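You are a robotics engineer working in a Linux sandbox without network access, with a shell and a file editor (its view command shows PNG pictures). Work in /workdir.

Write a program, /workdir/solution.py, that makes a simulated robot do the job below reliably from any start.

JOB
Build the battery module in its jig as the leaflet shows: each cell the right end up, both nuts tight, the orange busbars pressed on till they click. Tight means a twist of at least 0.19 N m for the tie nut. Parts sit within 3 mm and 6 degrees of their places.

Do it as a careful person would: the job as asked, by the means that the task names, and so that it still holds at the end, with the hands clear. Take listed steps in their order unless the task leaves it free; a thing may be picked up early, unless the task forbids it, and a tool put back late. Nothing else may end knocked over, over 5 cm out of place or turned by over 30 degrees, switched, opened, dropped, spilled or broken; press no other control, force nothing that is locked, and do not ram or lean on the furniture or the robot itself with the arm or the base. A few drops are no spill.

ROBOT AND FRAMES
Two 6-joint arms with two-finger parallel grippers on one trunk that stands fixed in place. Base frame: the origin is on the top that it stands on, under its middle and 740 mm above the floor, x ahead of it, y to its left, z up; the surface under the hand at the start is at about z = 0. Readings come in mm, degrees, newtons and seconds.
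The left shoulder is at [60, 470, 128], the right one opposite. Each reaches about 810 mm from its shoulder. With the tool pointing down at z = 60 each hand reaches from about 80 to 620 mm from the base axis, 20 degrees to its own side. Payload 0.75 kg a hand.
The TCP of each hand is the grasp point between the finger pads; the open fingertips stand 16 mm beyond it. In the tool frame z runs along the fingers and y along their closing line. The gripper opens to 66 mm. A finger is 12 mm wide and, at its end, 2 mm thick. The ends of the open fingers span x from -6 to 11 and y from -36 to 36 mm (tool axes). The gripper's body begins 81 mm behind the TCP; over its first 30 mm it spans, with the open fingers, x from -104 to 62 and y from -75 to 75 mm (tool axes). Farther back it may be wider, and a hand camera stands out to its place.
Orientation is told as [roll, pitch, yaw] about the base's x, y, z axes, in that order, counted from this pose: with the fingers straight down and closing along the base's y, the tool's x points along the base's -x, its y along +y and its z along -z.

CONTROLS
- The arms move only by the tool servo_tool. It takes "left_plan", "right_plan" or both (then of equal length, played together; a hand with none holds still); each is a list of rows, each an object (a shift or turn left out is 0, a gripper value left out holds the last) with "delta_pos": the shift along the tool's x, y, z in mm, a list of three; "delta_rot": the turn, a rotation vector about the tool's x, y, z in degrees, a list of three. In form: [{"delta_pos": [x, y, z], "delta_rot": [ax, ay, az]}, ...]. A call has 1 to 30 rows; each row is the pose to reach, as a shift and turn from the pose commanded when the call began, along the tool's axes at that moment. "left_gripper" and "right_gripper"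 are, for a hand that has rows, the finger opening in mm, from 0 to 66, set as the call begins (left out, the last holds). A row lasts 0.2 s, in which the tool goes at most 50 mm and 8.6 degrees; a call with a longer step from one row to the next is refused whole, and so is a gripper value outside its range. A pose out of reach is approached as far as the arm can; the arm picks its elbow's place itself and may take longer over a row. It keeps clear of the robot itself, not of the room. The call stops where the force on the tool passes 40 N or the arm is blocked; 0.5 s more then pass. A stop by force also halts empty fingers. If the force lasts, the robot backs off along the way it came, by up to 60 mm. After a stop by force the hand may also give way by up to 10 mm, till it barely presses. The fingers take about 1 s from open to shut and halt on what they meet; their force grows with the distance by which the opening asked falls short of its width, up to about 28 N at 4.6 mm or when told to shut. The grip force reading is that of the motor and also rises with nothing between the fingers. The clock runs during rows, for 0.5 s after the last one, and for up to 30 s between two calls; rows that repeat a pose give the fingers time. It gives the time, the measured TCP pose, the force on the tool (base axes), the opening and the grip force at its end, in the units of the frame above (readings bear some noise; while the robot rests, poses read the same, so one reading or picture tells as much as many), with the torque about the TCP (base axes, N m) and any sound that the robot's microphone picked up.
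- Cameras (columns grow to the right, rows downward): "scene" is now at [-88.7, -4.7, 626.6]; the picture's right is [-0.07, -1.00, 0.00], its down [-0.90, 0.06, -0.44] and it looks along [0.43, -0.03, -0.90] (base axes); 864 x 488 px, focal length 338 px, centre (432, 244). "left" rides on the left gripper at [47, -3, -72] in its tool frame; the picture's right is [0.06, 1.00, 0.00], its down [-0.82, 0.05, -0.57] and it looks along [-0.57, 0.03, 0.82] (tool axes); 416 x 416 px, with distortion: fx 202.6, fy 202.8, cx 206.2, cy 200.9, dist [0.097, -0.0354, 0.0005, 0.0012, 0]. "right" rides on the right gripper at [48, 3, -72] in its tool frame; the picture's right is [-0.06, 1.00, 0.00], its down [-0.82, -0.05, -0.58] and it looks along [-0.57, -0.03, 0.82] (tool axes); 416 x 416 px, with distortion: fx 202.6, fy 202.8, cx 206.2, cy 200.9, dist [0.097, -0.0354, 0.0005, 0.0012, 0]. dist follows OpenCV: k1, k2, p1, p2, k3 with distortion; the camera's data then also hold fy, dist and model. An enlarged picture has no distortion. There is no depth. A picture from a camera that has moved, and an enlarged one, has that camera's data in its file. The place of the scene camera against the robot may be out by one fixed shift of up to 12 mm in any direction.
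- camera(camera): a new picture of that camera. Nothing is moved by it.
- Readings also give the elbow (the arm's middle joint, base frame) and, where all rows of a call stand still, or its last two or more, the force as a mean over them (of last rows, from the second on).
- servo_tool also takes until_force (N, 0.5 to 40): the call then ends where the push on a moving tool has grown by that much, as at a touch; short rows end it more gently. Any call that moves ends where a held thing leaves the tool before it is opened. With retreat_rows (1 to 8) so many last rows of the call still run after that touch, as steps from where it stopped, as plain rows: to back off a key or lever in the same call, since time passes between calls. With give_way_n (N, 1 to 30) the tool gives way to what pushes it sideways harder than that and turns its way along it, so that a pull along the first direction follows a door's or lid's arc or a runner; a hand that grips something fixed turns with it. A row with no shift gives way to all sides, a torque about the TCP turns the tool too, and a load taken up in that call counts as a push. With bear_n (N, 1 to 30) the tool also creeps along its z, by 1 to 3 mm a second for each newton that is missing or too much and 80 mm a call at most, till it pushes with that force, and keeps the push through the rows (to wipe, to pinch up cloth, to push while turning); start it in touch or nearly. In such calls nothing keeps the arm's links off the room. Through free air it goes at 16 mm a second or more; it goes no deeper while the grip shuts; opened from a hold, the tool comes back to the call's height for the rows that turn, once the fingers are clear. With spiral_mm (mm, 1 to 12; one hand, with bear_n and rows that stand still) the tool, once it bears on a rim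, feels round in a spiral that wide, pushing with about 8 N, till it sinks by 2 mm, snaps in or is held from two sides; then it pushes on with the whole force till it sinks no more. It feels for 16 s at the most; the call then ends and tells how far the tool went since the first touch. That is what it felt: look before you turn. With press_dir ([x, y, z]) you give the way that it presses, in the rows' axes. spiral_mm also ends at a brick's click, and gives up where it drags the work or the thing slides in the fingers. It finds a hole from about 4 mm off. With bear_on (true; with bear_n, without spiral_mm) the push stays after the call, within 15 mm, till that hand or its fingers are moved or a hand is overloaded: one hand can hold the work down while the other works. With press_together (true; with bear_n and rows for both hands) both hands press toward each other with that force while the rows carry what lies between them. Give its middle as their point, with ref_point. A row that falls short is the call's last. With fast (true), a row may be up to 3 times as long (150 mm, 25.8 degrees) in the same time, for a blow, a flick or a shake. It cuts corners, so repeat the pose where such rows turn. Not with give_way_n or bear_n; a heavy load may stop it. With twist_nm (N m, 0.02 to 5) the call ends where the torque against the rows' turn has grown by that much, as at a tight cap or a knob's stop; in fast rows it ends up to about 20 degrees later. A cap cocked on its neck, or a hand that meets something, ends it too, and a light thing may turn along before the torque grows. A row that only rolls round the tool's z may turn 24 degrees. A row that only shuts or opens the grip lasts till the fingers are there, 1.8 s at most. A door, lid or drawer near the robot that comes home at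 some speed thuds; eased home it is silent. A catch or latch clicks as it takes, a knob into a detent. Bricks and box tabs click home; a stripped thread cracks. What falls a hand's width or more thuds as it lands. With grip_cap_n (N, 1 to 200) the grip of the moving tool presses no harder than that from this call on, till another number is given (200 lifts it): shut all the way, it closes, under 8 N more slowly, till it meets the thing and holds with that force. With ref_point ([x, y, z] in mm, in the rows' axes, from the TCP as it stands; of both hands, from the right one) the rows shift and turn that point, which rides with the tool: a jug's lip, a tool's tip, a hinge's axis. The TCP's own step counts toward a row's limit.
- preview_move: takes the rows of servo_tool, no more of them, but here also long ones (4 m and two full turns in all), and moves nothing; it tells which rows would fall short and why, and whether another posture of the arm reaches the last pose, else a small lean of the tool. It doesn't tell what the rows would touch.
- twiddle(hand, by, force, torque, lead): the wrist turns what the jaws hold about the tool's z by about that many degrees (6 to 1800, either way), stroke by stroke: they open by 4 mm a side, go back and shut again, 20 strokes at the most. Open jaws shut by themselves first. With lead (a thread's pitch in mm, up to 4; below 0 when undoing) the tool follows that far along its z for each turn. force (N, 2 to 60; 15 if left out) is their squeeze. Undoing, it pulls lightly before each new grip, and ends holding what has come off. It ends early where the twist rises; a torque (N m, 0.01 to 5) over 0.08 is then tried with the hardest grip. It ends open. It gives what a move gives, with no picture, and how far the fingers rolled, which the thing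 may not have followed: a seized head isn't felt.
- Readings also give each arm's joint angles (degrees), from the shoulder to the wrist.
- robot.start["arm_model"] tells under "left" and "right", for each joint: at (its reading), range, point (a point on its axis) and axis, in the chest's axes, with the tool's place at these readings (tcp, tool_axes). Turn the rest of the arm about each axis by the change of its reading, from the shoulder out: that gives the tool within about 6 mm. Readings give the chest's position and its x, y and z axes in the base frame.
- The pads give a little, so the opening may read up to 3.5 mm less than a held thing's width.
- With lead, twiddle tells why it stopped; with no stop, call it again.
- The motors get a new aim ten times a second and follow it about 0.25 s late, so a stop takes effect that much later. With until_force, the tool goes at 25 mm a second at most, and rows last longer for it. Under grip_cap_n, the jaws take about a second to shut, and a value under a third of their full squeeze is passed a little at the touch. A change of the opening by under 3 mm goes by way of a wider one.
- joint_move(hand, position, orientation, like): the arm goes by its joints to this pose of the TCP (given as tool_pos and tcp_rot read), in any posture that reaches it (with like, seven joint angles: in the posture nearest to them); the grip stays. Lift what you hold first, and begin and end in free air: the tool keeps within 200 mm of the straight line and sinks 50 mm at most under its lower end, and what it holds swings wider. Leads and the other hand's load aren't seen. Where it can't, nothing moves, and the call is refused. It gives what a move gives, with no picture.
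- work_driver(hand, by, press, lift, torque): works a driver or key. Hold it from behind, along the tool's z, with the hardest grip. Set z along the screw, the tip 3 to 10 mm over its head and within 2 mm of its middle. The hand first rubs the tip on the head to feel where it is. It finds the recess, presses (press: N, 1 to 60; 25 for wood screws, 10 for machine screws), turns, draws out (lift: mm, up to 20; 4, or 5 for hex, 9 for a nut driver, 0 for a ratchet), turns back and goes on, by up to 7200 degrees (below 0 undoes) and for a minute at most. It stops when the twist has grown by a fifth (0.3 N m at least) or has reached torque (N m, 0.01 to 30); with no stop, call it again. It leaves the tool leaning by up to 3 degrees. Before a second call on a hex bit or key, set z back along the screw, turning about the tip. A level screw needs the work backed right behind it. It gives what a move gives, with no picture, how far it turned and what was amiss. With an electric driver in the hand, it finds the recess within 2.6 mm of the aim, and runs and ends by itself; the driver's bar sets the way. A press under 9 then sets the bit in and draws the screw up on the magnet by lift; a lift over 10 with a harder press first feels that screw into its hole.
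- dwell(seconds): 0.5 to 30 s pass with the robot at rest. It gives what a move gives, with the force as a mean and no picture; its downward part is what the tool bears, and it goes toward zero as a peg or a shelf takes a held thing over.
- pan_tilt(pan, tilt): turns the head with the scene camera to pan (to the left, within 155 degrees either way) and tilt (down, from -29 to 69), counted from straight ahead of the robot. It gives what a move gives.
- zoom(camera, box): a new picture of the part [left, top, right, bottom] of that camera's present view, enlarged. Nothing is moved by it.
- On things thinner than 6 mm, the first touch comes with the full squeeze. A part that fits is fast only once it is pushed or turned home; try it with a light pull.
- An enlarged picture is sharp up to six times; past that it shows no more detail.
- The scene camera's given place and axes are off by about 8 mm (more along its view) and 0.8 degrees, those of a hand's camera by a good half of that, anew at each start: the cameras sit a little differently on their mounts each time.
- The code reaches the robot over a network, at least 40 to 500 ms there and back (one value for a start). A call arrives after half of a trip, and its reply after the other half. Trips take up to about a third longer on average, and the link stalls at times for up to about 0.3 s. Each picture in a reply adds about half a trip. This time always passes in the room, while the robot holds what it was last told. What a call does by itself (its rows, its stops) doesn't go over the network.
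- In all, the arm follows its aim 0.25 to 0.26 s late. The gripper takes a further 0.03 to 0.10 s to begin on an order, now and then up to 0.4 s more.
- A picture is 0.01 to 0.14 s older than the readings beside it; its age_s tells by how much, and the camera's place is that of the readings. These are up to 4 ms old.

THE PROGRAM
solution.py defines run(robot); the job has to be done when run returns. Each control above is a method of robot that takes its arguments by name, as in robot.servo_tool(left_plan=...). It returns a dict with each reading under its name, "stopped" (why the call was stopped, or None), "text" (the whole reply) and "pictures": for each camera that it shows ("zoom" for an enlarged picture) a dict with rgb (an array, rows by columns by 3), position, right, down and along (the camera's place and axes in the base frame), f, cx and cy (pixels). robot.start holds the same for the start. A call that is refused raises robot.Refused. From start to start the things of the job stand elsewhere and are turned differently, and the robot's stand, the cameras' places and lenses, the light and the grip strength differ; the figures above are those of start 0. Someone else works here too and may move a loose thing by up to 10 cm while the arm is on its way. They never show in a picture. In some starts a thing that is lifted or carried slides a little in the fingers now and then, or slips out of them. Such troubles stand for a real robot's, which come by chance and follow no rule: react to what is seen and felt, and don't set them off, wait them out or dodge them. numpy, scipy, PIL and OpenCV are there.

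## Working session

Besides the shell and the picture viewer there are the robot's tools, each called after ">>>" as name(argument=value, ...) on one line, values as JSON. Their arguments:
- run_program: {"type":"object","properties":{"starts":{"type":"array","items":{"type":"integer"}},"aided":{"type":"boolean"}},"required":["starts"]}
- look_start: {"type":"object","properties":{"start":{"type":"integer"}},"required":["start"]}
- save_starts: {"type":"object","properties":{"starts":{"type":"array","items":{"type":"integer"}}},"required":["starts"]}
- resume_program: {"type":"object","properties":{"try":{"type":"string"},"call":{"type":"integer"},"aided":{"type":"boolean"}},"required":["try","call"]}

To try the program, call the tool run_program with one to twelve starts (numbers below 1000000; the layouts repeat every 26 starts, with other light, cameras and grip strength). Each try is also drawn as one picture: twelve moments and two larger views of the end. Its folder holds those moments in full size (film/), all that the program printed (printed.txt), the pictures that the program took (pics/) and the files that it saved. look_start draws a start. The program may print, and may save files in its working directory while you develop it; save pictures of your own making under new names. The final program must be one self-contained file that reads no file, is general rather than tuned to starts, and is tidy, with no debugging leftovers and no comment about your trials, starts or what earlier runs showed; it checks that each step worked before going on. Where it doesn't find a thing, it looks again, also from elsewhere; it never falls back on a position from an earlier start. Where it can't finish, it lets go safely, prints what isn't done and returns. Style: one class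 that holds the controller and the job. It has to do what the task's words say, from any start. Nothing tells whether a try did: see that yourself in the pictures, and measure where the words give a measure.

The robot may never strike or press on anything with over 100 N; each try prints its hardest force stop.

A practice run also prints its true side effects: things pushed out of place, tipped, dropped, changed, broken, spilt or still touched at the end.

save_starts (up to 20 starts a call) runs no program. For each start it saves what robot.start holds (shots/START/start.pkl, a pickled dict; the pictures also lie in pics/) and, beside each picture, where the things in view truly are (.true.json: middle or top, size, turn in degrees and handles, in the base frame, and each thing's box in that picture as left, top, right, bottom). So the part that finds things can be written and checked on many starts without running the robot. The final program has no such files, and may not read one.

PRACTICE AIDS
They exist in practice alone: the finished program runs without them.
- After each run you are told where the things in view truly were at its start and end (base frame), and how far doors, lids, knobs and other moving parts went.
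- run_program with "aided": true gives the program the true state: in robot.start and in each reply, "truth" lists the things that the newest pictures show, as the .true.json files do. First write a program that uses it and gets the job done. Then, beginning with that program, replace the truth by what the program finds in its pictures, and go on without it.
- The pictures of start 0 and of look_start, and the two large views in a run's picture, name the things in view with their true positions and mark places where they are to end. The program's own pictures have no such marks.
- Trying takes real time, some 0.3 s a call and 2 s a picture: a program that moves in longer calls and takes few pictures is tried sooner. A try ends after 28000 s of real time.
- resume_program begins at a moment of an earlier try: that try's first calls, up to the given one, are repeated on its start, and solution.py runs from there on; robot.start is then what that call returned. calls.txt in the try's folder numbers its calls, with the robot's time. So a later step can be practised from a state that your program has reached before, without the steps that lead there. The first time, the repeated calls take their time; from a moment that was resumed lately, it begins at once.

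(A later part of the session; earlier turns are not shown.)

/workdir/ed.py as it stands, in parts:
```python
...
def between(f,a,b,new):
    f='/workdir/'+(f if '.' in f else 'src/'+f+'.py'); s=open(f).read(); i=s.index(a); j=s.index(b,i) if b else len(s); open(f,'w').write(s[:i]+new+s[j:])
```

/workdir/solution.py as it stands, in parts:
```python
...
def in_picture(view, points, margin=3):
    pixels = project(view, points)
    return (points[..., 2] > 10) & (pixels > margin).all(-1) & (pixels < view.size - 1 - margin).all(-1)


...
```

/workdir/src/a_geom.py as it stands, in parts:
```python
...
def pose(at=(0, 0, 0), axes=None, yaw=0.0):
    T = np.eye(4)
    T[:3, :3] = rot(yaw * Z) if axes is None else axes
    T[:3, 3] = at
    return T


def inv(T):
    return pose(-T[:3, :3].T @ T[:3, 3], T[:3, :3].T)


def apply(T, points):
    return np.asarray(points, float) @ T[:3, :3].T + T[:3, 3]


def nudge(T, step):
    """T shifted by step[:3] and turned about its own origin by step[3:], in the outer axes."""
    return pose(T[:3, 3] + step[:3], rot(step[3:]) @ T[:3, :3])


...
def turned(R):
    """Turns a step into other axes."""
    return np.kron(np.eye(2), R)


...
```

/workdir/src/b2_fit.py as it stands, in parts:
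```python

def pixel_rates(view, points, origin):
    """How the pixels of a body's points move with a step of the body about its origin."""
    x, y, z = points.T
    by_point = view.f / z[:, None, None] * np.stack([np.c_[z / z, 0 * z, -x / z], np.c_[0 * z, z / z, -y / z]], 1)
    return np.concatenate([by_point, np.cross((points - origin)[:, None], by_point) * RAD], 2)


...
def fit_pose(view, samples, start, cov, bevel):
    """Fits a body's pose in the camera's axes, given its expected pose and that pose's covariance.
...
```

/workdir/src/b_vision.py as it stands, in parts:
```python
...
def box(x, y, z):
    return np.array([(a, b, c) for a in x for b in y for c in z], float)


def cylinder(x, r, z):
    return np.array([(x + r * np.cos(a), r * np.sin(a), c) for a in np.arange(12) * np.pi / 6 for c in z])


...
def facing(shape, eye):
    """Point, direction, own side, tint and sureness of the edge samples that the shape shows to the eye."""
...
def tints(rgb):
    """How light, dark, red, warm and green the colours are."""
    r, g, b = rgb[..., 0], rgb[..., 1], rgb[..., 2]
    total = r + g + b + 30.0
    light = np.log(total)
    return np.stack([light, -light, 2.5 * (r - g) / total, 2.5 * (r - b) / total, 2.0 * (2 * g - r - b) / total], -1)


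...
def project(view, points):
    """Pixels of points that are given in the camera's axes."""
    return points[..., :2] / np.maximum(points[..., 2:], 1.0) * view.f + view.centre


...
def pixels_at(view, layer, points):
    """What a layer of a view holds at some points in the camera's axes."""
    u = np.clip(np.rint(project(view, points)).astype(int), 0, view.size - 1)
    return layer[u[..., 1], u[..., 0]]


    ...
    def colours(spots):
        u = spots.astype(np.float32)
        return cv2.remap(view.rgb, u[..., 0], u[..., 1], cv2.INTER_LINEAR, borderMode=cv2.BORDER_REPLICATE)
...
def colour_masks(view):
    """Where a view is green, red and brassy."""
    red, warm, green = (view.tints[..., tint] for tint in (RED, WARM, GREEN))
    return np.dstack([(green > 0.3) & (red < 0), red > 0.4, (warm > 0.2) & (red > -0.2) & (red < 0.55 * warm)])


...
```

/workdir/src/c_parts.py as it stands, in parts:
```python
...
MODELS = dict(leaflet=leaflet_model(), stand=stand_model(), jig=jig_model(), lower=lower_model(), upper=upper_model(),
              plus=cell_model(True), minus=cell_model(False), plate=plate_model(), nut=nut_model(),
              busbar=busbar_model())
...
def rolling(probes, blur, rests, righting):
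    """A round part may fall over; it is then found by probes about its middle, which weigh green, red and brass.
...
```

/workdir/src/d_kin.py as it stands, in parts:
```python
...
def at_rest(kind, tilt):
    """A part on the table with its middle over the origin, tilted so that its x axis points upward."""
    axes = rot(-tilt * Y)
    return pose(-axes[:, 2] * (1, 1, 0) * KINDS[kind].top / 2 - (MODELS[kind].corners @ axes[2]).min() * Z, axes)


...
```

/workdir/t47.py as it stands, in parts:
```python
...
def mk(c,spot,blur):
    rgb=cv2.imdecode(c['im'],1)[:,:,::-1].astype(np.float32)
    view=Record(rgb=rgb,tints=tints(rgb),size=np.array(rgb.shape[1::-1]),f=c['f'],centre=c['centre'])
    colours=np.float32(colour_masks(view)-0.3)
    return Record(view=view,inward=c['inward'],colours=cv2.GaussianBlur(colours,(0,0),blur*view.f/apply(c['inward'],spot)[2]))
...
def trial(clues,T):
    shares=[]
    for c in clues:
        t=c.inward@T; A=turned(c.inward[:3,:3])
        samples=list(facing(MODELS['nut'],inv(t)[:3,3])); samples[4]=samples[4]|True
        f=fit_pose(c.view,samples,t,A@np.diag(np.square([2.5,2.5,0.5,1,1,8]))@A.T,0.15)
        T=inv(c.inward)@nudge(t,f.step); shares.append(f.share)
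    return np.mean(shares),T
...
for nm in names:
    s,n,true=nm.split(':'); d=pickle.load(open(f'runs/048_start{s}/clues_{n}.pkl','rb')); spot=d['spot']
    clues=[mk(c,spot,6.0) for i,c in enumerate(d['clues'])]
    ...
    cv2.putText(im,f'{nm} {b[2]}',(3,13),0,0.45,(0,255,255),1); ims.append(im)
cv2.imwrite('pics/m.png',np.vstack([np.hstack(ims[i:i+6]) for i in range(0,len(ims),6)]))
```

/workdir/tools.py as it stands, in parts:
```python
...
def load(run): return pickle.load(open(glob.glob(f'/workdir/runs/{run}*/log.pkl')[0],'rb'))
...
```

```bash
cd /workdir && cat > t48.py <<'EOF'
exec(open('t47.py').read().split('ims=[]')[0])
ims=[]
for nm in [n for n in names if n.endswith(':0') or n.endswith(':180')]:
    s,n,true=nm.split(':'); d=pickle.load(open(f'runs/048_start{s}/clues_{n}.pkl','rb')); spot=d['spot']
    clues=[mk(c,spot,6.0) for i,c in enumerate(d['clues'])]
    grid=spot*(1,1,0)+box(np.arange(-20,21.),np.arange(-20,21.),[12])
    mid=grid[sum(pixels_at(c.view,c.colours[...,2],apply(c.inward,grid)) for c in clues[1:]).argmax()]*(1,1,0)
    b=trial(clues[1:],pose(mid)@at_rest('nut',int(true)))
    c=clues[3]; t=c.inward@b[1]; u=project(c.view,t[:3,3]+t[:3,2]*8).astype(int); r=42
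    im=cv2.resize(cv2.copyMakeBorder(c.view.rgb[:,:,::-1].astype(np.uint8),99,99,99,99,0)[u[1]-r+99:u[1]+r+99,u[0]-r+99:u[0]+r+99],(210,210),interpolation=cv2.INTER_CUBIC)
    cv2.putText(im,f'{nm}',(3,13),0,0.45,(0,255,255),1); ims.append(im)
while len(ims)%6: ims.append(ims[0]*0)
cv2.imwrite('pics/m.png',np.vstack([np.hstack(ims[i:i+6]) for i in range(0,len(ims),6)]))
EOF
python t48.py
```

```text
(no output)
```

View /workdir/pics/m.png

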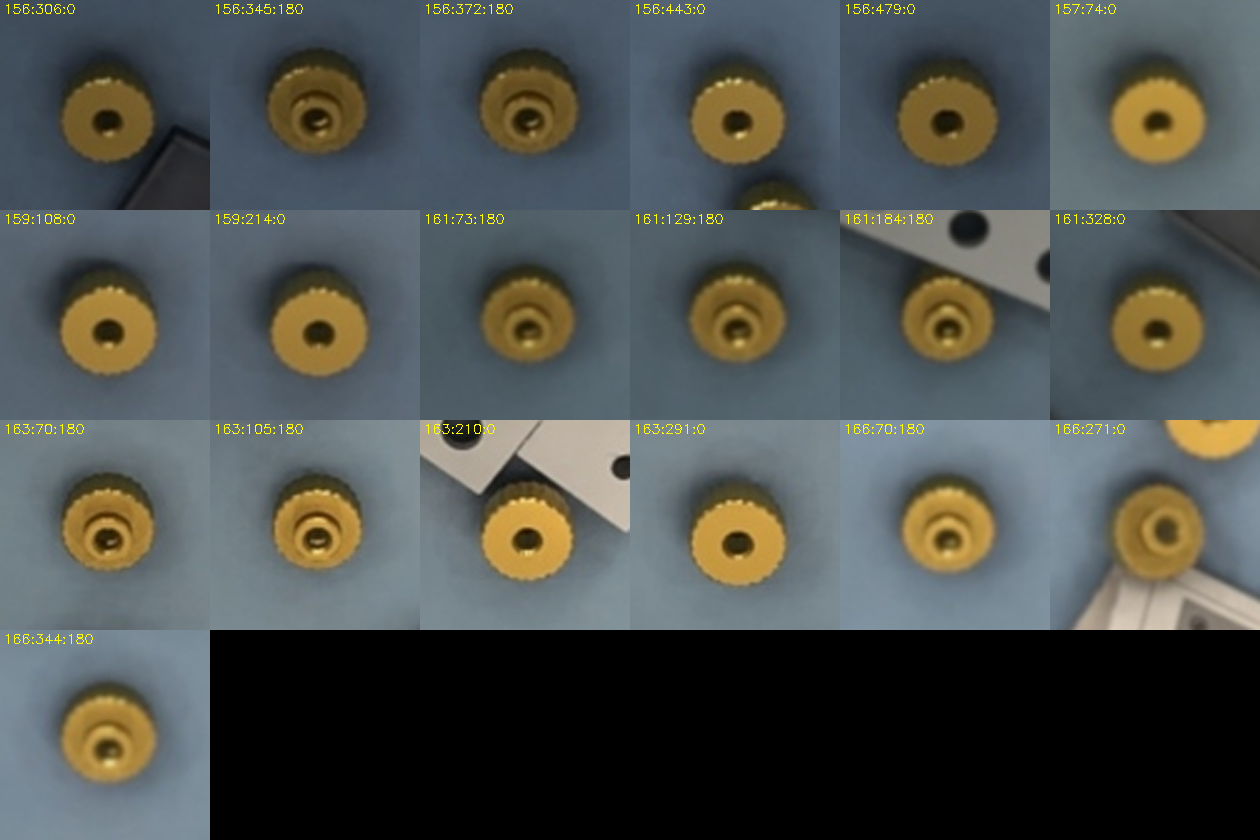

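```bash
cd /workdir && cat > t49.py <<'EOF'
exec(open('t47.py').read().split('ims=[]')[0])
def fit1(c,T):
    t=c.inward@T; A=turned(c.inward[:3,:3])
    samples=list(facing(MODELS['nut'],inv(t)[:3,3]))
    f=fit_pose(c.view,samples,t,A@np.diag(np.square([2.5,2.5,0.2,.2,.2,.1]))@A.T,0.15)
    return nudge(t,f.step),f.share
face=np.vstack([cylinder(0,r,(17,)) for r in (5.5,6.5,7.5,8.5,9.5,10.5)])
for nm in sorted(names,key=lambda n:int(n.split(':')[2])):
    s,n,true=nm.split(':'); d=pickle.load(open(f'runs/048_start{s}/clues_{n}.pkl','rb')); spot=d['spot']
    clues=[mk(c,spot,6.0) for i,c in enumerate(d['clues'])]
    for c in clues: c.view.rgb=cv2.GaussianBlur(c.view.rgb,(0,0),0.3)
    grid=spot*(1,1,0)+box(np.arange(-20,21.),np.arange(-20,21.),[12])
    mid=grid[sum(pixels_at(c.view,c.colours[...,2],apply(c.inward,grid)) for c in clues[1:]).argmax()]*(1,1,0)
    out=[]
    for c in clues:
        t,sh=fit1(c,pose(mid)); v=pixels_at(c.view,c.view.tints[...,0],apply(t,face))
        out.append(f'{sh:.2f} sd {v.std():.3f} iq {np.subtract(*np.percentile(v,[90,10])):.3f}')
    print(f'{nm:12}',' | '.join(out))
EOF
python t49.py
```

```text
156:306:0    1.00 sd 0.013 iq 0.033 | 0.83 sd 0.059 iq 0.153 | 0.74 sd 0.015 iq 0.037 | 0.83 sd 0.024 iq 0.058
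156:443:0    1.00 sd 0.022 iq 0.034 | 0.81 sd 0.051 iq 0.137 | 0.80 sd 0.015 iq 0.035 | 0.71 sd 0.023 iq 0.060
156:479:0    0.94 sd 0.014 iq 0.032 | 0.66 sd 0.068 iq 0.182 | 0.71 sd 0.014 iq 0.039 | 0.80 sd 0.017 iq 0.041
157:74:0     1.00 sd 0.014 iq 0.024 | 0.74 sd 0.041 iq 0.109 | 0.74 sd 0.013 iq 0.028 | 0.63 sd 0.020 iq 0.048
159:108:0    0.92 sd 0.015 iq 0.028 | 0.88 sd 0.043 iq 0.109 | 0.68 sd 0.024 iq 0.061 | 0.80 sd 0.027 iq 0.069
159:214:0    0.94 sd 0.013 iq 0.029 | 0.82 sd 0.063 iq 0.159 | 0.68 sd 0.013 iq 0.035 | 0.77 sd 0.027 iq 0.069
161:328:0    0.94 sd 0.015 iq 0.032 | 0.74 sd 0.046 iq 0.118 | 0.71 sd 0.012 iq 0.026 | 0.63 sd 0.028 iq 0.074
163:210:0    0.86 sd 0.014 iq 0.028 | 0.82 sd 0.057 iq 0.149 | 0.85 sd 0.016 iq 0.030 | 0.71 sd 0.030 iq 0.081
163:291:0    1.00 sd 0.017 iq 0.033 | 0.76 sd 0.036 iq 0.096 | 0.74 sd 0.018 iq 0.046 | 0.62 sd 0.017 iq 0.046
166:271:0    0.86 sd 0.389 iq 1.053 | 0.63 sd 0.231 iq 0.602 | 0.94 sd 0.283 iq 0.580 | 0.97 sd 0.165 iq 0.377
156:71:44    0.75 sd 0.371 iq 0.867 | 0.22 sd 0.145 iq 0.198 | 0.76 sd 0.149 iq 0.108 | 0.66 sd 0.199 iq 0.292
156:166:44   0.64 sd 0.298 iq 0.450 | 0.79 sd 0.265 iq 0.146 | 0.60 sd 0.290 iq 0.330 | 0.88 sd 0.205 iq 0.146
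156:225:44   0.17 sd 0.149 iq 0.430 | 0.82 sd 0.221 iq 0.086 | 0.29 sd 0.145 iq 0.360 | 0.59 sd 0.178 iq 0.301
161:476:44   0.44 sd 0.231 iq 0.643 | 0.31 sd 0.137 iq 0.208 | 0.71 sd 0.246 iq 0.673 | 0.34 sd 0.135 iq 0.316
166:393:44   0.46 sd 0.124 iq 0.314 | 1.00 sd 0.145 iq 0.099 | 0.29 sd 0.124 iq 0.288 | 0.85 sd 0.188 iq 0.392
159:70:90    0.80 sd 0.318 iq 0.696 | 0.31 sd 0.396 iq 1.061 | 0.61 sd 0.274 iq 0.765 | 0.42 sd 0.261 iq 0.733
161:227:90   0.45 sd 0.394 iq 1.065 | 0.39 sd 0.293 iq 0.839 | 0.44 sd 0.264 iq 0.743 | 0.53 sd 0.259 iq 0.707
161:269:90   0.43 sd 0.434 iq 0.920 | 0.50 sd 0.309 iq 0.903 | 0.71 sd 0.316 iq 0.776 | 0.40 sd 0.286 iq 0.802
161:416:90   0.41 sd 0.346 iq 1.009 | 0.63 sd 0.297 iq 0.790 | 0.44 sd 0.214 iq 0.504 | 0.51 sd 0.268 iq 0.744
163:138:90   0.37 sd 0.274 iq 0.728 | 0.56 sd 0.305 iq 0.738 | 0.43 sd 0.244 iq 0.712 | 0.53 sd 0.322 iq 0.728
166:102:90   0.83 sd 0.250 iq 0.424 | 0.39 sd 0.222 iq 0.530 | 0.63 sd 0.248 iq 0.600 | 0.65 sd 0.233 iq 0.543
156:345:180  0.94 sd 0.302 iq 0.659 | 0.68 sd 0.269 iq 0.677 | 0.71 sd 0.197 iq 0.461 | 0.74 sd 0.206 iq 0.471
156:372:180  1.00 sd 0.290 iq 0.704 | 0.74 sd 0.326 iq 0.853 | 0.80 sd 0.214 iq 0.491 | 0.91 sd 0.211 iq 0.446
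161:73:180   1.00 sd 0.283 iq 0.643 | 0.68 sd 0.255 iq 0.613 | 0.68 sd 0.155 iq 0.399 | 0.68 sd 0.166 iq 0.371
161:129:180  0.97 sd 0.298 iq 0.766 | 0.71 sd 0.276 iq 0.758 | 0.62 sd 0.170 iq 0.417 | 0.54 sd 0.170 iq 0.377
161:184:180  0.69 sd 0.270 iq 0.629 | 0.76 sd 0.247 iq 0.629 | 0.68 sd 0.154 iq 0.422 | 0.62 sd 0.161 iq 0.423
163:70:180   1.00 sd 0.329 iq 0.772 | 0.94 sd 0.350 iq 0.791 | 0.83 sd 0.220 iq 0.535 | 0.83 sd 0.259 iq 0.687
163:105:180  1.00 sd 0.310 iq 0.673 | 0.91 sd 0.380 iq 0.862 | 0.80 sd 0.225 iq 0.507 | 0.74 sd 0.254 iq 0.548
166:70:180   1.00 sd 0.283 iq 0.704 | 0.89 sd 0.202 iq 0.484 | 0.66 sd 0.152 iq 0.397 | 0.77 sd 0.136 iq 0.325
166:344:180  1.00 sd 0.297 iq 0.638 | 0.65 sd 0.199 iq 0.523 | 0.76 sd 0.145 iq 0.320 | 0.62 sd 0.135 iq 0.289
```

```bash
cd /workdir && cat > t50.py <<'EOF'
import pickle,glob,sys
from solution import *
face=np.vstack([cylinder(0,r,(17,)) for r in (5.5,7,8.5,10)])
res={}
for d in sorted(glob.glob('runs/047*')):
    D=pickle.load(open(d+'/dev.pkl','rb'))
    for v in D['views']:
        ms=[m for m in v['matches'] if m['kind']=='nut' and m['found']]
        if not ms: continue
        rgb=cv2.imdecode(v['im'],1)[:,:,::-1].astype(np.float32)
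        view=Record(tints=tints(rgb),size=np.array(rgb.shape[1::-1]),f=v['f'],centre=v['centre'])
        for m in ms:
            p=apply(m['T'],face); p=p[in_picture(view,p)]
            if len(p)<4: continue
            val=pixels_at(view,view.tints[...,0],p)
            res.setdefault((v['cam']=='scene',m['parent']),[]).append((val.std(),d[-3:],v['n'],len(m['samples'][0]),round(v['f']/m['T'][2,3],1)))
for k,r in res.items():
    a=np.array([x[0] for x in r]); print(k,len(r),np.percentile(a,[50,90,97,100]).round(3),(a>0.095).sum())
    if k[1] is None: print([(round(float(x[0]),2),)+x[1:] for x in sorted(r)[::-1][:16]])
EOF
python t50.py
```

```text
(False, None) 108 [0.05 0.26 0.34 0.55] 31
[(0.54, '142', 467, 26, np.float64(0.9)), (0.42, '142', 463, 35, np.float64(1.0)), (0.4, '135', 482, 29, np.float64(1.2)), (0.34, '140', 423, 56, np.float64(2.0)), (0.34, '131', 467, 33, np.float64(2.1)), (0.32, '134', 290, 24, np.float64(1.7)), (0.32, '134', 121, 37, np.float64(0.8)), (0.29, '136', 412, 43, np.float64(1.2)), (0.29, '139', 626, 55, np.float64(1.9)), (0.27, '134', 606, 56, np.float64(1.9)), (0.27, '142', 461, 36, np.float64(0.9)), (0.26, '130', 460, 36, np.float64(1.6)), (0.26, '137', 626, 60, np.float64(2.0)), (0.26, '137', 624, 59, np.float64(2.4)), (0.26, '140', 421, 48, np.float64(2.4)), (0.25, '130', 458, 36, np.float64(2.1))]
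(False, 'tool') 186 [0.17 0.29 0.37 0.42] 159
(False, 'upper') 500 [0.09 0.17 0.42 0.54] 248
```

```bash
cd /workdir && cat > t51.py <<'EOF'
import pickle,glob,sys
from solution import *
face=np.vstack([cylinder(0,r,(17,)) for r in (5.5,7,8.5,10)])
ims=[]
for d in sorted(glob.glob('runs/047*')):
    D=pickle.load(open(d+'/dev.pkl','rb'))
    for v in D['views']:
        ms=[m for m in v['matches'] if m['kind']=='nut' and m['found'] and m['parent'] is None]
        if not ms: continue
        bgr=cv2.imdecode(v['im'],1); rgb=bgr[:,:,::-1].astype(np.float32)
        view=Record(tints=tints(rgb),size=np.array(rgb.shape[1::-1]),f=v['f'],centre=v['centre'])
        for m in ms:
            p=apply(m['T'],face); p=p[in_picture(view,p)]
            if len(p)<4: continue
            val=pixels_at(view,view.tints[...,0],p)
            if val.std()>0.085:
                t=m['T']; u=project(view,t[:3,3]+t[:3,2]*10).astype(int); r=int(22*v['f']/t[2,3])
                im=cv2.resize(cv2.copyMakeBorder(bgr,199,199,199,199,0)[u[1]-r+199:u[1]+r+199,u[0]-r+199:u[0]+r+199],(140,140),interpolation=cv2.INTER_CUBIC)
                for q in project(view,p)[::2]: cv2.circle(im,tuple(int(a) for a in (q-u+r+.5)*70/r),0,(255,255,0),-1)
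                cv2.putText(im,f"{d[-3:]}:{v['n']} {val.std():.2f}",(3,13),0,0.45,(0,255,255),1); ims.append(im)
while len(ims)%8: ims.append(ims[0]*0)
cv2.imwrite('pics/m.png',np.vstack([np.hstack(ims[i:i+8]) for i in range(0,len(ims),8)]))
EOF
python t51.py
```

```text
(no output)
```

View /workdir/pics/m.png

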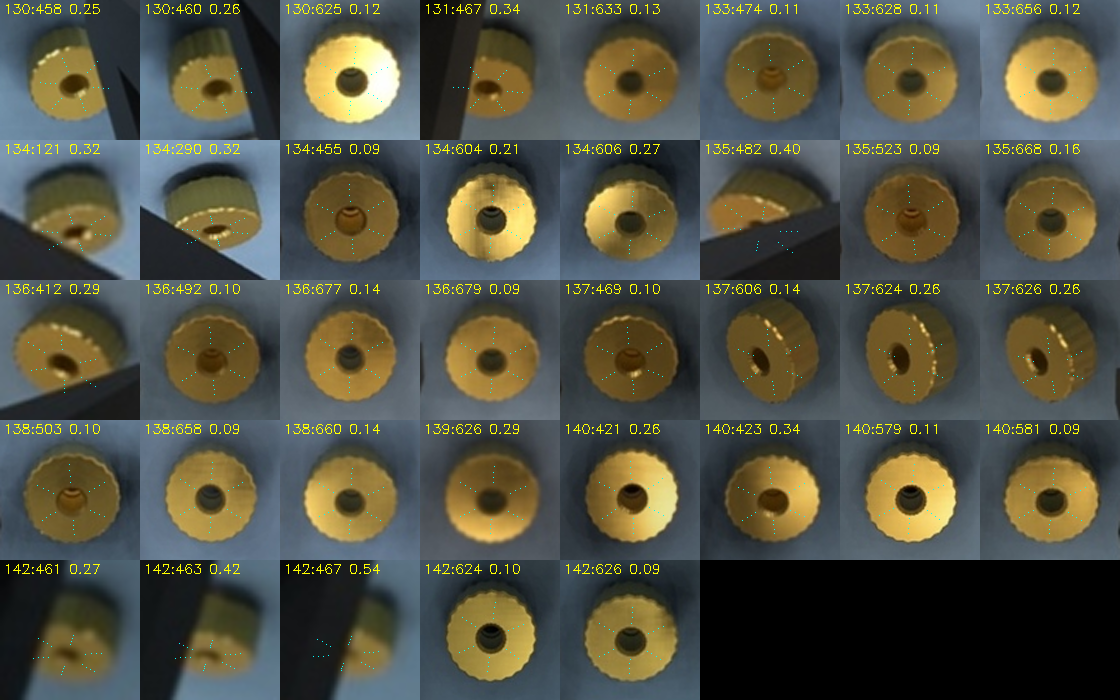

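```bash
cd /workdir && cat ed.py && python - <<'EOF'
from ed import *
# parts
between('src/c_parts.py','def rolling(probes','ANY_SPIN = ','''def rolling(colour, righting):
    """A round part may fall over; it is then found by its colour, which is one of colour_masks.

    It is stood up by grips that are given as (cost, tilt of the hand against its axis, pad),
    those that suit a lying part best coming first.
    """
    return dict(colour=colour, righting=righting)


''')
between('src/c_parts.py','              **rolling([(0, 0, z','NUT = Record','''              **rolling(0, [(0, 58, 59), (0, 35, 59), (0, 10, 59), (1, 70, 59), (3, 78, 59), (2, 58, 45), (12, 140, 12)]
                        + [(9 + (pad != 35), tilt, pad) for pad in (35, 55, 15) for tilt in (90, -90)]))
''')
between('src/c_parts.py','             **rolling([(*point','KINDS = dict','''             **rolling(2, [(0, 48, 11), (0, 35, 11), (0, 20, 11), (16, 90, 11), (16, -90, 11), (8, 138, 6.5),
                           (30, 180, 8)]))
''')
EOF
sed -n '/^def rolling/,/^KINDS/p' src/c_parts.py
```

```text
def sub(f,a,b):
    f='/workdir/'+(f if '.' in f else 'src/'+f+'.py'); s=open(f).read(); assert s.count(a)>=1,(f,a); open(f,'w').write(s.replace(a,b))
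def between(f,a,b,new):
    f='/workdir/'+(f if '.' in f else 'src/'+f+'.py'); s=open(f).read(); i=s.index(a); j=s.index(b,i) if b else len(s); open(f,'w').write(s[:i]+new+s[j:])
def rolling(colour, righting):
    """A round part may fall over; it is then found by its colour, which is one of colour_masks.

    It is stood up by grips that are given as (cost, tilt of the hand against its axis, pad),
    those that suit a lying part best coming first.
    """
    return dict(colour=colour, righting=righting)


ANY_SPIN = range(0, 360, 20)
CENTRED = [(tilt, 0) for tilt in (8, 0, 14, 20, 26, 32)]
ANYWHERE = [(tilt, shift) for shift in (0, -25, 25) for tilt, _ in CENTRED]
BETWEEN_POSTS = [(12, 0), (6, 0), (17, 0), (12, -20), (12, -35), (22, -35), (6, 18), (0, 30), (-8, 38)]
CELL = Record(**sought(4, [0], 1.0, 0.4, 1.0, 28.0), **held(21, 33, 59, CELL_LENGTH, 0.05, CENTRED, ANY_SPIN),
              **fitted(82, 18, (10, -3), 0.7, proud=8.0),
              **rolling(0, [(0, 58, 59), (0, 35, 59), (0, 10, 59), (1, 70, 59), (3, 78, 59), (2, 58, 45), (12, 140, 12)]
                        + [(9 + (pad != 35), tilt, pad) for pad in (35, 55, 15) for tilt in (90, -90)]))
NUT = Record(**sought(0, [0], 1.0, 0.2, 0.2), **held(26, 38, 11, NUT_HEIGHT, 0, [(0, 0)], ANY_SPIN),
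             **fitted(40, 14, (12, 10, 8, 3), 0.5, rest=6.0),
             **rolling(2, [(0, 48, 11), (0, 35, 11), (0, 20, 11), (16, 90, 11), (16, -90, 11), (8, 138, 6.5),
                           (30, 180, 8)]))
KINDS = dict(  # in the order in which they are sought
```

```bash
cd /workdir && diff old/src_047/b_vision.py src/b_vision.py; sed -n '/def examine/,/def look_round/p' old/src_047/f_job.py
```

```text
226,229c226,238
< def search_cell(clues, near):
<     """The middle and the axis of the cell that best covers the green and red of some views, near a point."""
<     random, stations = np.random.default_rng(0), np.linspace(-31, 31, 8)
<     draws = np.c_[near + random.uniform(-50, 50, (100000, 3)), random.normal(size=(100000, 3))]
---
> def colour_masks(view):
>     """Where a view is green, red and brassy."""
>     red, warm, green = (view.tints[..., tint] for tint in (RED, WARM, GREEN))
>     return np.dstack([(green > 0.3) & (red < 0), red > 0.4, (warm > 0.2) & (red > -0.2) & (red < 0.55 * warm)])
> 
> 
> def search_colours(clues, probes, centre, span):
>     """Score and pose at which a round part's probes best cover their colours in some views.
> 
>     The pose is sought within a span around a centre, both given as a place, a heading and a tilt.
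>     """
>     random = np.random.default_rng(0)
>     draws = centre + span * random.uniform(-1, 1, (800000 // len(probes), 5))
231,238c240,248
<         draws[:, 3:] /= np.linalg.norm(draws[:, 3:], axis=1, keepdims=True)
<         points, score = draws[:, None, :3] + stations[:, None] * draws[:, None, 3:], 0.0
<         for clue in clues:
<             colours = pixels_at(clue.view, clue.colours, apply(clue.inward, points))
<             score += colours[:, :-1, 0].sum(1) + 2 * colours[:, -1, 1]
<         best = draws[np.argsort(-score)[:60]]
<         draws = np.repeat(best, 150, axis=0) + spread * random.normal(size=(9000, 6)) * np.repeat([1, 0.04], 3)
<     return best[0, :3], best[0, 3:]
---
>         axes = Rotation.from_euler('ZY', draws[:, 3:] * (1, -1), degrees=True).as_matrix()
>         points = draws[:, None, :3] + probes[:, :3] @ axes.transpose(0, 2, 1)
>         colours = sum(pixels_at(clue.view, clue.colours, apply(clue.inward, points)) for clue in clues)
>         scores = (colours * probes[:, 3:]).sum((1, 2))
>         best = np.argsort(-scores)[:60]
>         found = scores[best[0]], pose(draws[best[0], :3], axes[best[0]])
>         draws = np.repeat(draws[best], 150, axis=0) + spread * random.normal(size=(9000, 5)) * (1, 1, 1, 3, 2.5)
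>         draws[:, [2, 4]] = np.clip(draws, centre - span, centre + span)[:, [2, 4]]
>     return found
```

```bash
cd /workdir && sed -n '/def clue/,/def look_round/p' old/src_047/f_job.py; sed -n '/def find_stray/,/def area_view/p' old/src_047/f_job.py | head -60
```

```text
    def clue(self, view, spot):
        """Where a view of a spot is green and where it is red, apart from the known cells and the leaflet."""
        inward, unknown = inv(self.where(view.camera)), np.ones(view.size[::-1], np.uint8)
        for part in self.parts:
            corners = apply(inward @ self.where(part), part.shape.corners)
            if part.kind in ('minus', 'plus', 'leaflet') and corners[:, 2].min() > 20:
                cv2.fillConvexPoly(unknown, cv2.convexHull(project(view, corners).astype(np.int32)), 0)
        unknown = cv2.erode(unknown, np.ones((7, 7), np.uint8))
        masks = np.dstack([(view.tints[..., GREEN] > 0.3) & (view.tints[..., RED] < 0), view.tints[..., RED] > 0.4])
        blur = 4.0 * view.f / apply(inward, spot)[2]
        return Record(view=view, inward=inward,
                      colours=cv2.GaussianBlur(np.float32((masks - 0.3) * unknown[..., None]), (0, 0), blur))

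    def find_stray(self, kinds, views):
        """Adds a cell that has got away, however it lies: where the most green is that no known cell explains."""
        best = Record(green=0.15)
        for view, (x, y) in views:
            grid = box(np.arange(*x, 4.0), np.arange(*y, 4.0), [30.0])
            clue = self.clue(view, grid.mean(0))
            green = pixels_at(view, clue.colours[..., 0], apply(clue.inward, grid))
            if green.max() > best.green:
                best = Record(green=green.max(), spot=grid[green.argmax()], clue=clue)
        if best.green == 0.15:
            return
        clues = [best.clue]
        for arm in self.look_round(best.spot):
            view = self.picture(arm.camera, best.spot + box(*[(-80, 80)] * 3))
            for part in self.parts:
                self.match(view, part)
            clues.append(self.clue(view, best.spot))
        middle, axis = search_cell(clues, best.spot)
        kind = max(kinds, key=lambda kind: 0.7 - axis[2] if kind == 'minus' else axis[2])
        for up in (axis, -axis) if kind == 'plus' else (-axis, axis):
            level = np.cross(up, Z) / norm(np.cross(up, Z))
            part = self.add_part(kind, np.eye(4))
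            self.put(part, None, pose(middle - up * CELL_LENGTH / 2, np.c_[np.cross(level, up), level, up]), np.zeros(6))
            self.loosen(part, [3, 3, 7, 8, 8, 6], middle)
            part.floor, part.fallen = part.floor if abs(up[2]) > 0.7 else -99.0, up[2] < 0.95
            self.note('stray', kind, round(best.green, 2), middle, up)  #dev
            if self.match(view, part):
                self.match(best.clue.view, part)
                break
            self.forget(part)
        self.park()

    def look_round(self, spot):
    def find_stray(self, kinds, views):
        """Adds a cell that has got away, however it lies: where the most green is that no known cell explains."""
        best = Record(green=0.15)
        for view, (x, y) in views:
            grid = box(np.arange(*x, 4.0), np.arange(*y, 4.0), [30.0])
            clue = self.clue(view, grid.mean(0))
            green = pixels_at(view, clue.colours[..., 0], apply(clue.inward, grid))
            if green.max() > best.green:
                best = Record(green=green.max(), spot=grid[green.argmax()], clue=clue)
        if best.green == 0.15:
            return
        clues = [best.clue]
        for arm in self.look_round(best.spot):
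            view = self.picture(arm.camera, best.spot + box(*[(-80, 80)] * 3))
            for part in self.parts:
                self.match(view, part)
            clues.append(self.clue(view, best.spot))
        middle, axis = search_cell(clues, best.spot)
        kind = max(kinds, key=lambda kind: 0.7 - axis[2] if kind == 'minus' else axis[2])
        for up in (axis, -axis) if kind == 'plus' else (-axis, axis):
            level = np.cross(up, Z) / norm(np.cross(up, Z))
            part = self.add_part(kind, np.eye(4))
            self.put(part, None, pose(middle - up * CELL_LENGTH / 2, np.c_[np.cross(level, up), level, up]), np.zeros(6))
            self.loosen(part, [3, 3, 7, 8, 8, 6], middle)
            part.floor, part.fallen = part.floor if abs(up[2]) > 0.7 else -99.0, up[2] < 0.95
            self.note('stray', kind, round(best.green, 2), middle, up)  #dev
            if self.match(view, part):
                self.match(best.clue.view, part)
                break
            self.forget(part)
        self.park()

    def look_round(self, spot):
        """Brings a hand's camera to three sides of a spot in turn, and gives its arm each time."""
        def viewpoint(arm, turn):
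            yaw = heading(arm.chain.points[0] - spot) + turn
            return hand_pose(apply(pose(spot, yaw=yaw), (70, 0, 140)), yaw)
        arm = min(self.arms, key=lambda arm: self.strain(arm, viewpoint(arm, 0)))
        for turn in (70, -70, 0):
            self.park(but=arm)
            self.travel(arm, viewpoint(arm, turn), 66)
            yield arm

    def area_view(self, x, y):
```

```bash
cd /workdir && python - <<'EOF'
from ed import *
old=open('old/src_047/b_vision.py').read()
cell=old[old.index('def search_cell'):old.index('def pixel_rates')] if 'def pixel_rates' in old else old[old.index('def search_cell'):]
between('src/b_vision.py','def search_colours',None if 'def pixel_rates' not in old else 'def pixel_rates','')
s=open('src/b_vision.py').read().rstrip('\n')+'\n'
if 'def pixel_rates' not in old: open('src/b_vision.py','w').write(s)
print(cell)
EOF
tail -8 src/b_vision.py; head -5 src/b2_fit.py; grep -n "def pixel_rates\|def rough_step\|def colour_masks" src/*.py
```

```text
def search_cell(clues, near):
    """The middle and the axis of the cell that best covers the green and red of some views, near a point."""
    random, stations = np.random.default_rng(0), np.linspace(-31, 31, 8)
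    draws = np.c_[near + random.uniform(-50, 50, (100000, 3)), random.normal(size=(100000, 3))]
    for spread in (5.0, 3.0, 2.0, 1.0, 0.5, 0.0):
        draws[:, 3:] /= np.linalg.norm(draws[:, 3:], axis=1, keepdims=True)
        points, score = draws[:, None, :3] + stations[:, None] * draws[:, None, 3:], 0.0
        for clue in clues:
            colours = pixels_at(clue.view, clue.colours, apply(clue.inward, points))
            score += colours[:, :-1, 0].sum(1) + 2 * colours[:, -1, 1]
        best = draws[np.argsort(-score)[:60]]
        draws = np.repeat(best, 150, axis=0) + spread * random.normal(size=(9000, 6)) * np.repeat([1, 0.04], 3)
    return best[0, :3], best[0, 3:]

    return [(best[i, j] / len(rows) / 0.25, pose((xs[i + pad], ys[j + pad], level), yaw=best_yaw[i, j]))
            for i, j in peaks]


def colour_masks(view):
    """Where a view is green, red and brassy."""
    red, warm, green = (view.tints[..., tint] for tint in (RED, WARM, GREEN))
    return np.dstack([(green > 0.3) & (red < 0), red > 0.4, (warm > 0.2) & (red > -0.2) & (red < 0.55 * warm)])


def pixel_rates(view, points, origin):
    """How the pixels of a body's points move with a step of the body about its origin."""
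    x, y, z = points.T
src/b2_fit.py:3:def pixel_rates(view, points, origin):
src/b2_fit.py:10:def rough_step(view, samples, start, cov):
src/b_vision.py:226:def colour_masks(view):
```

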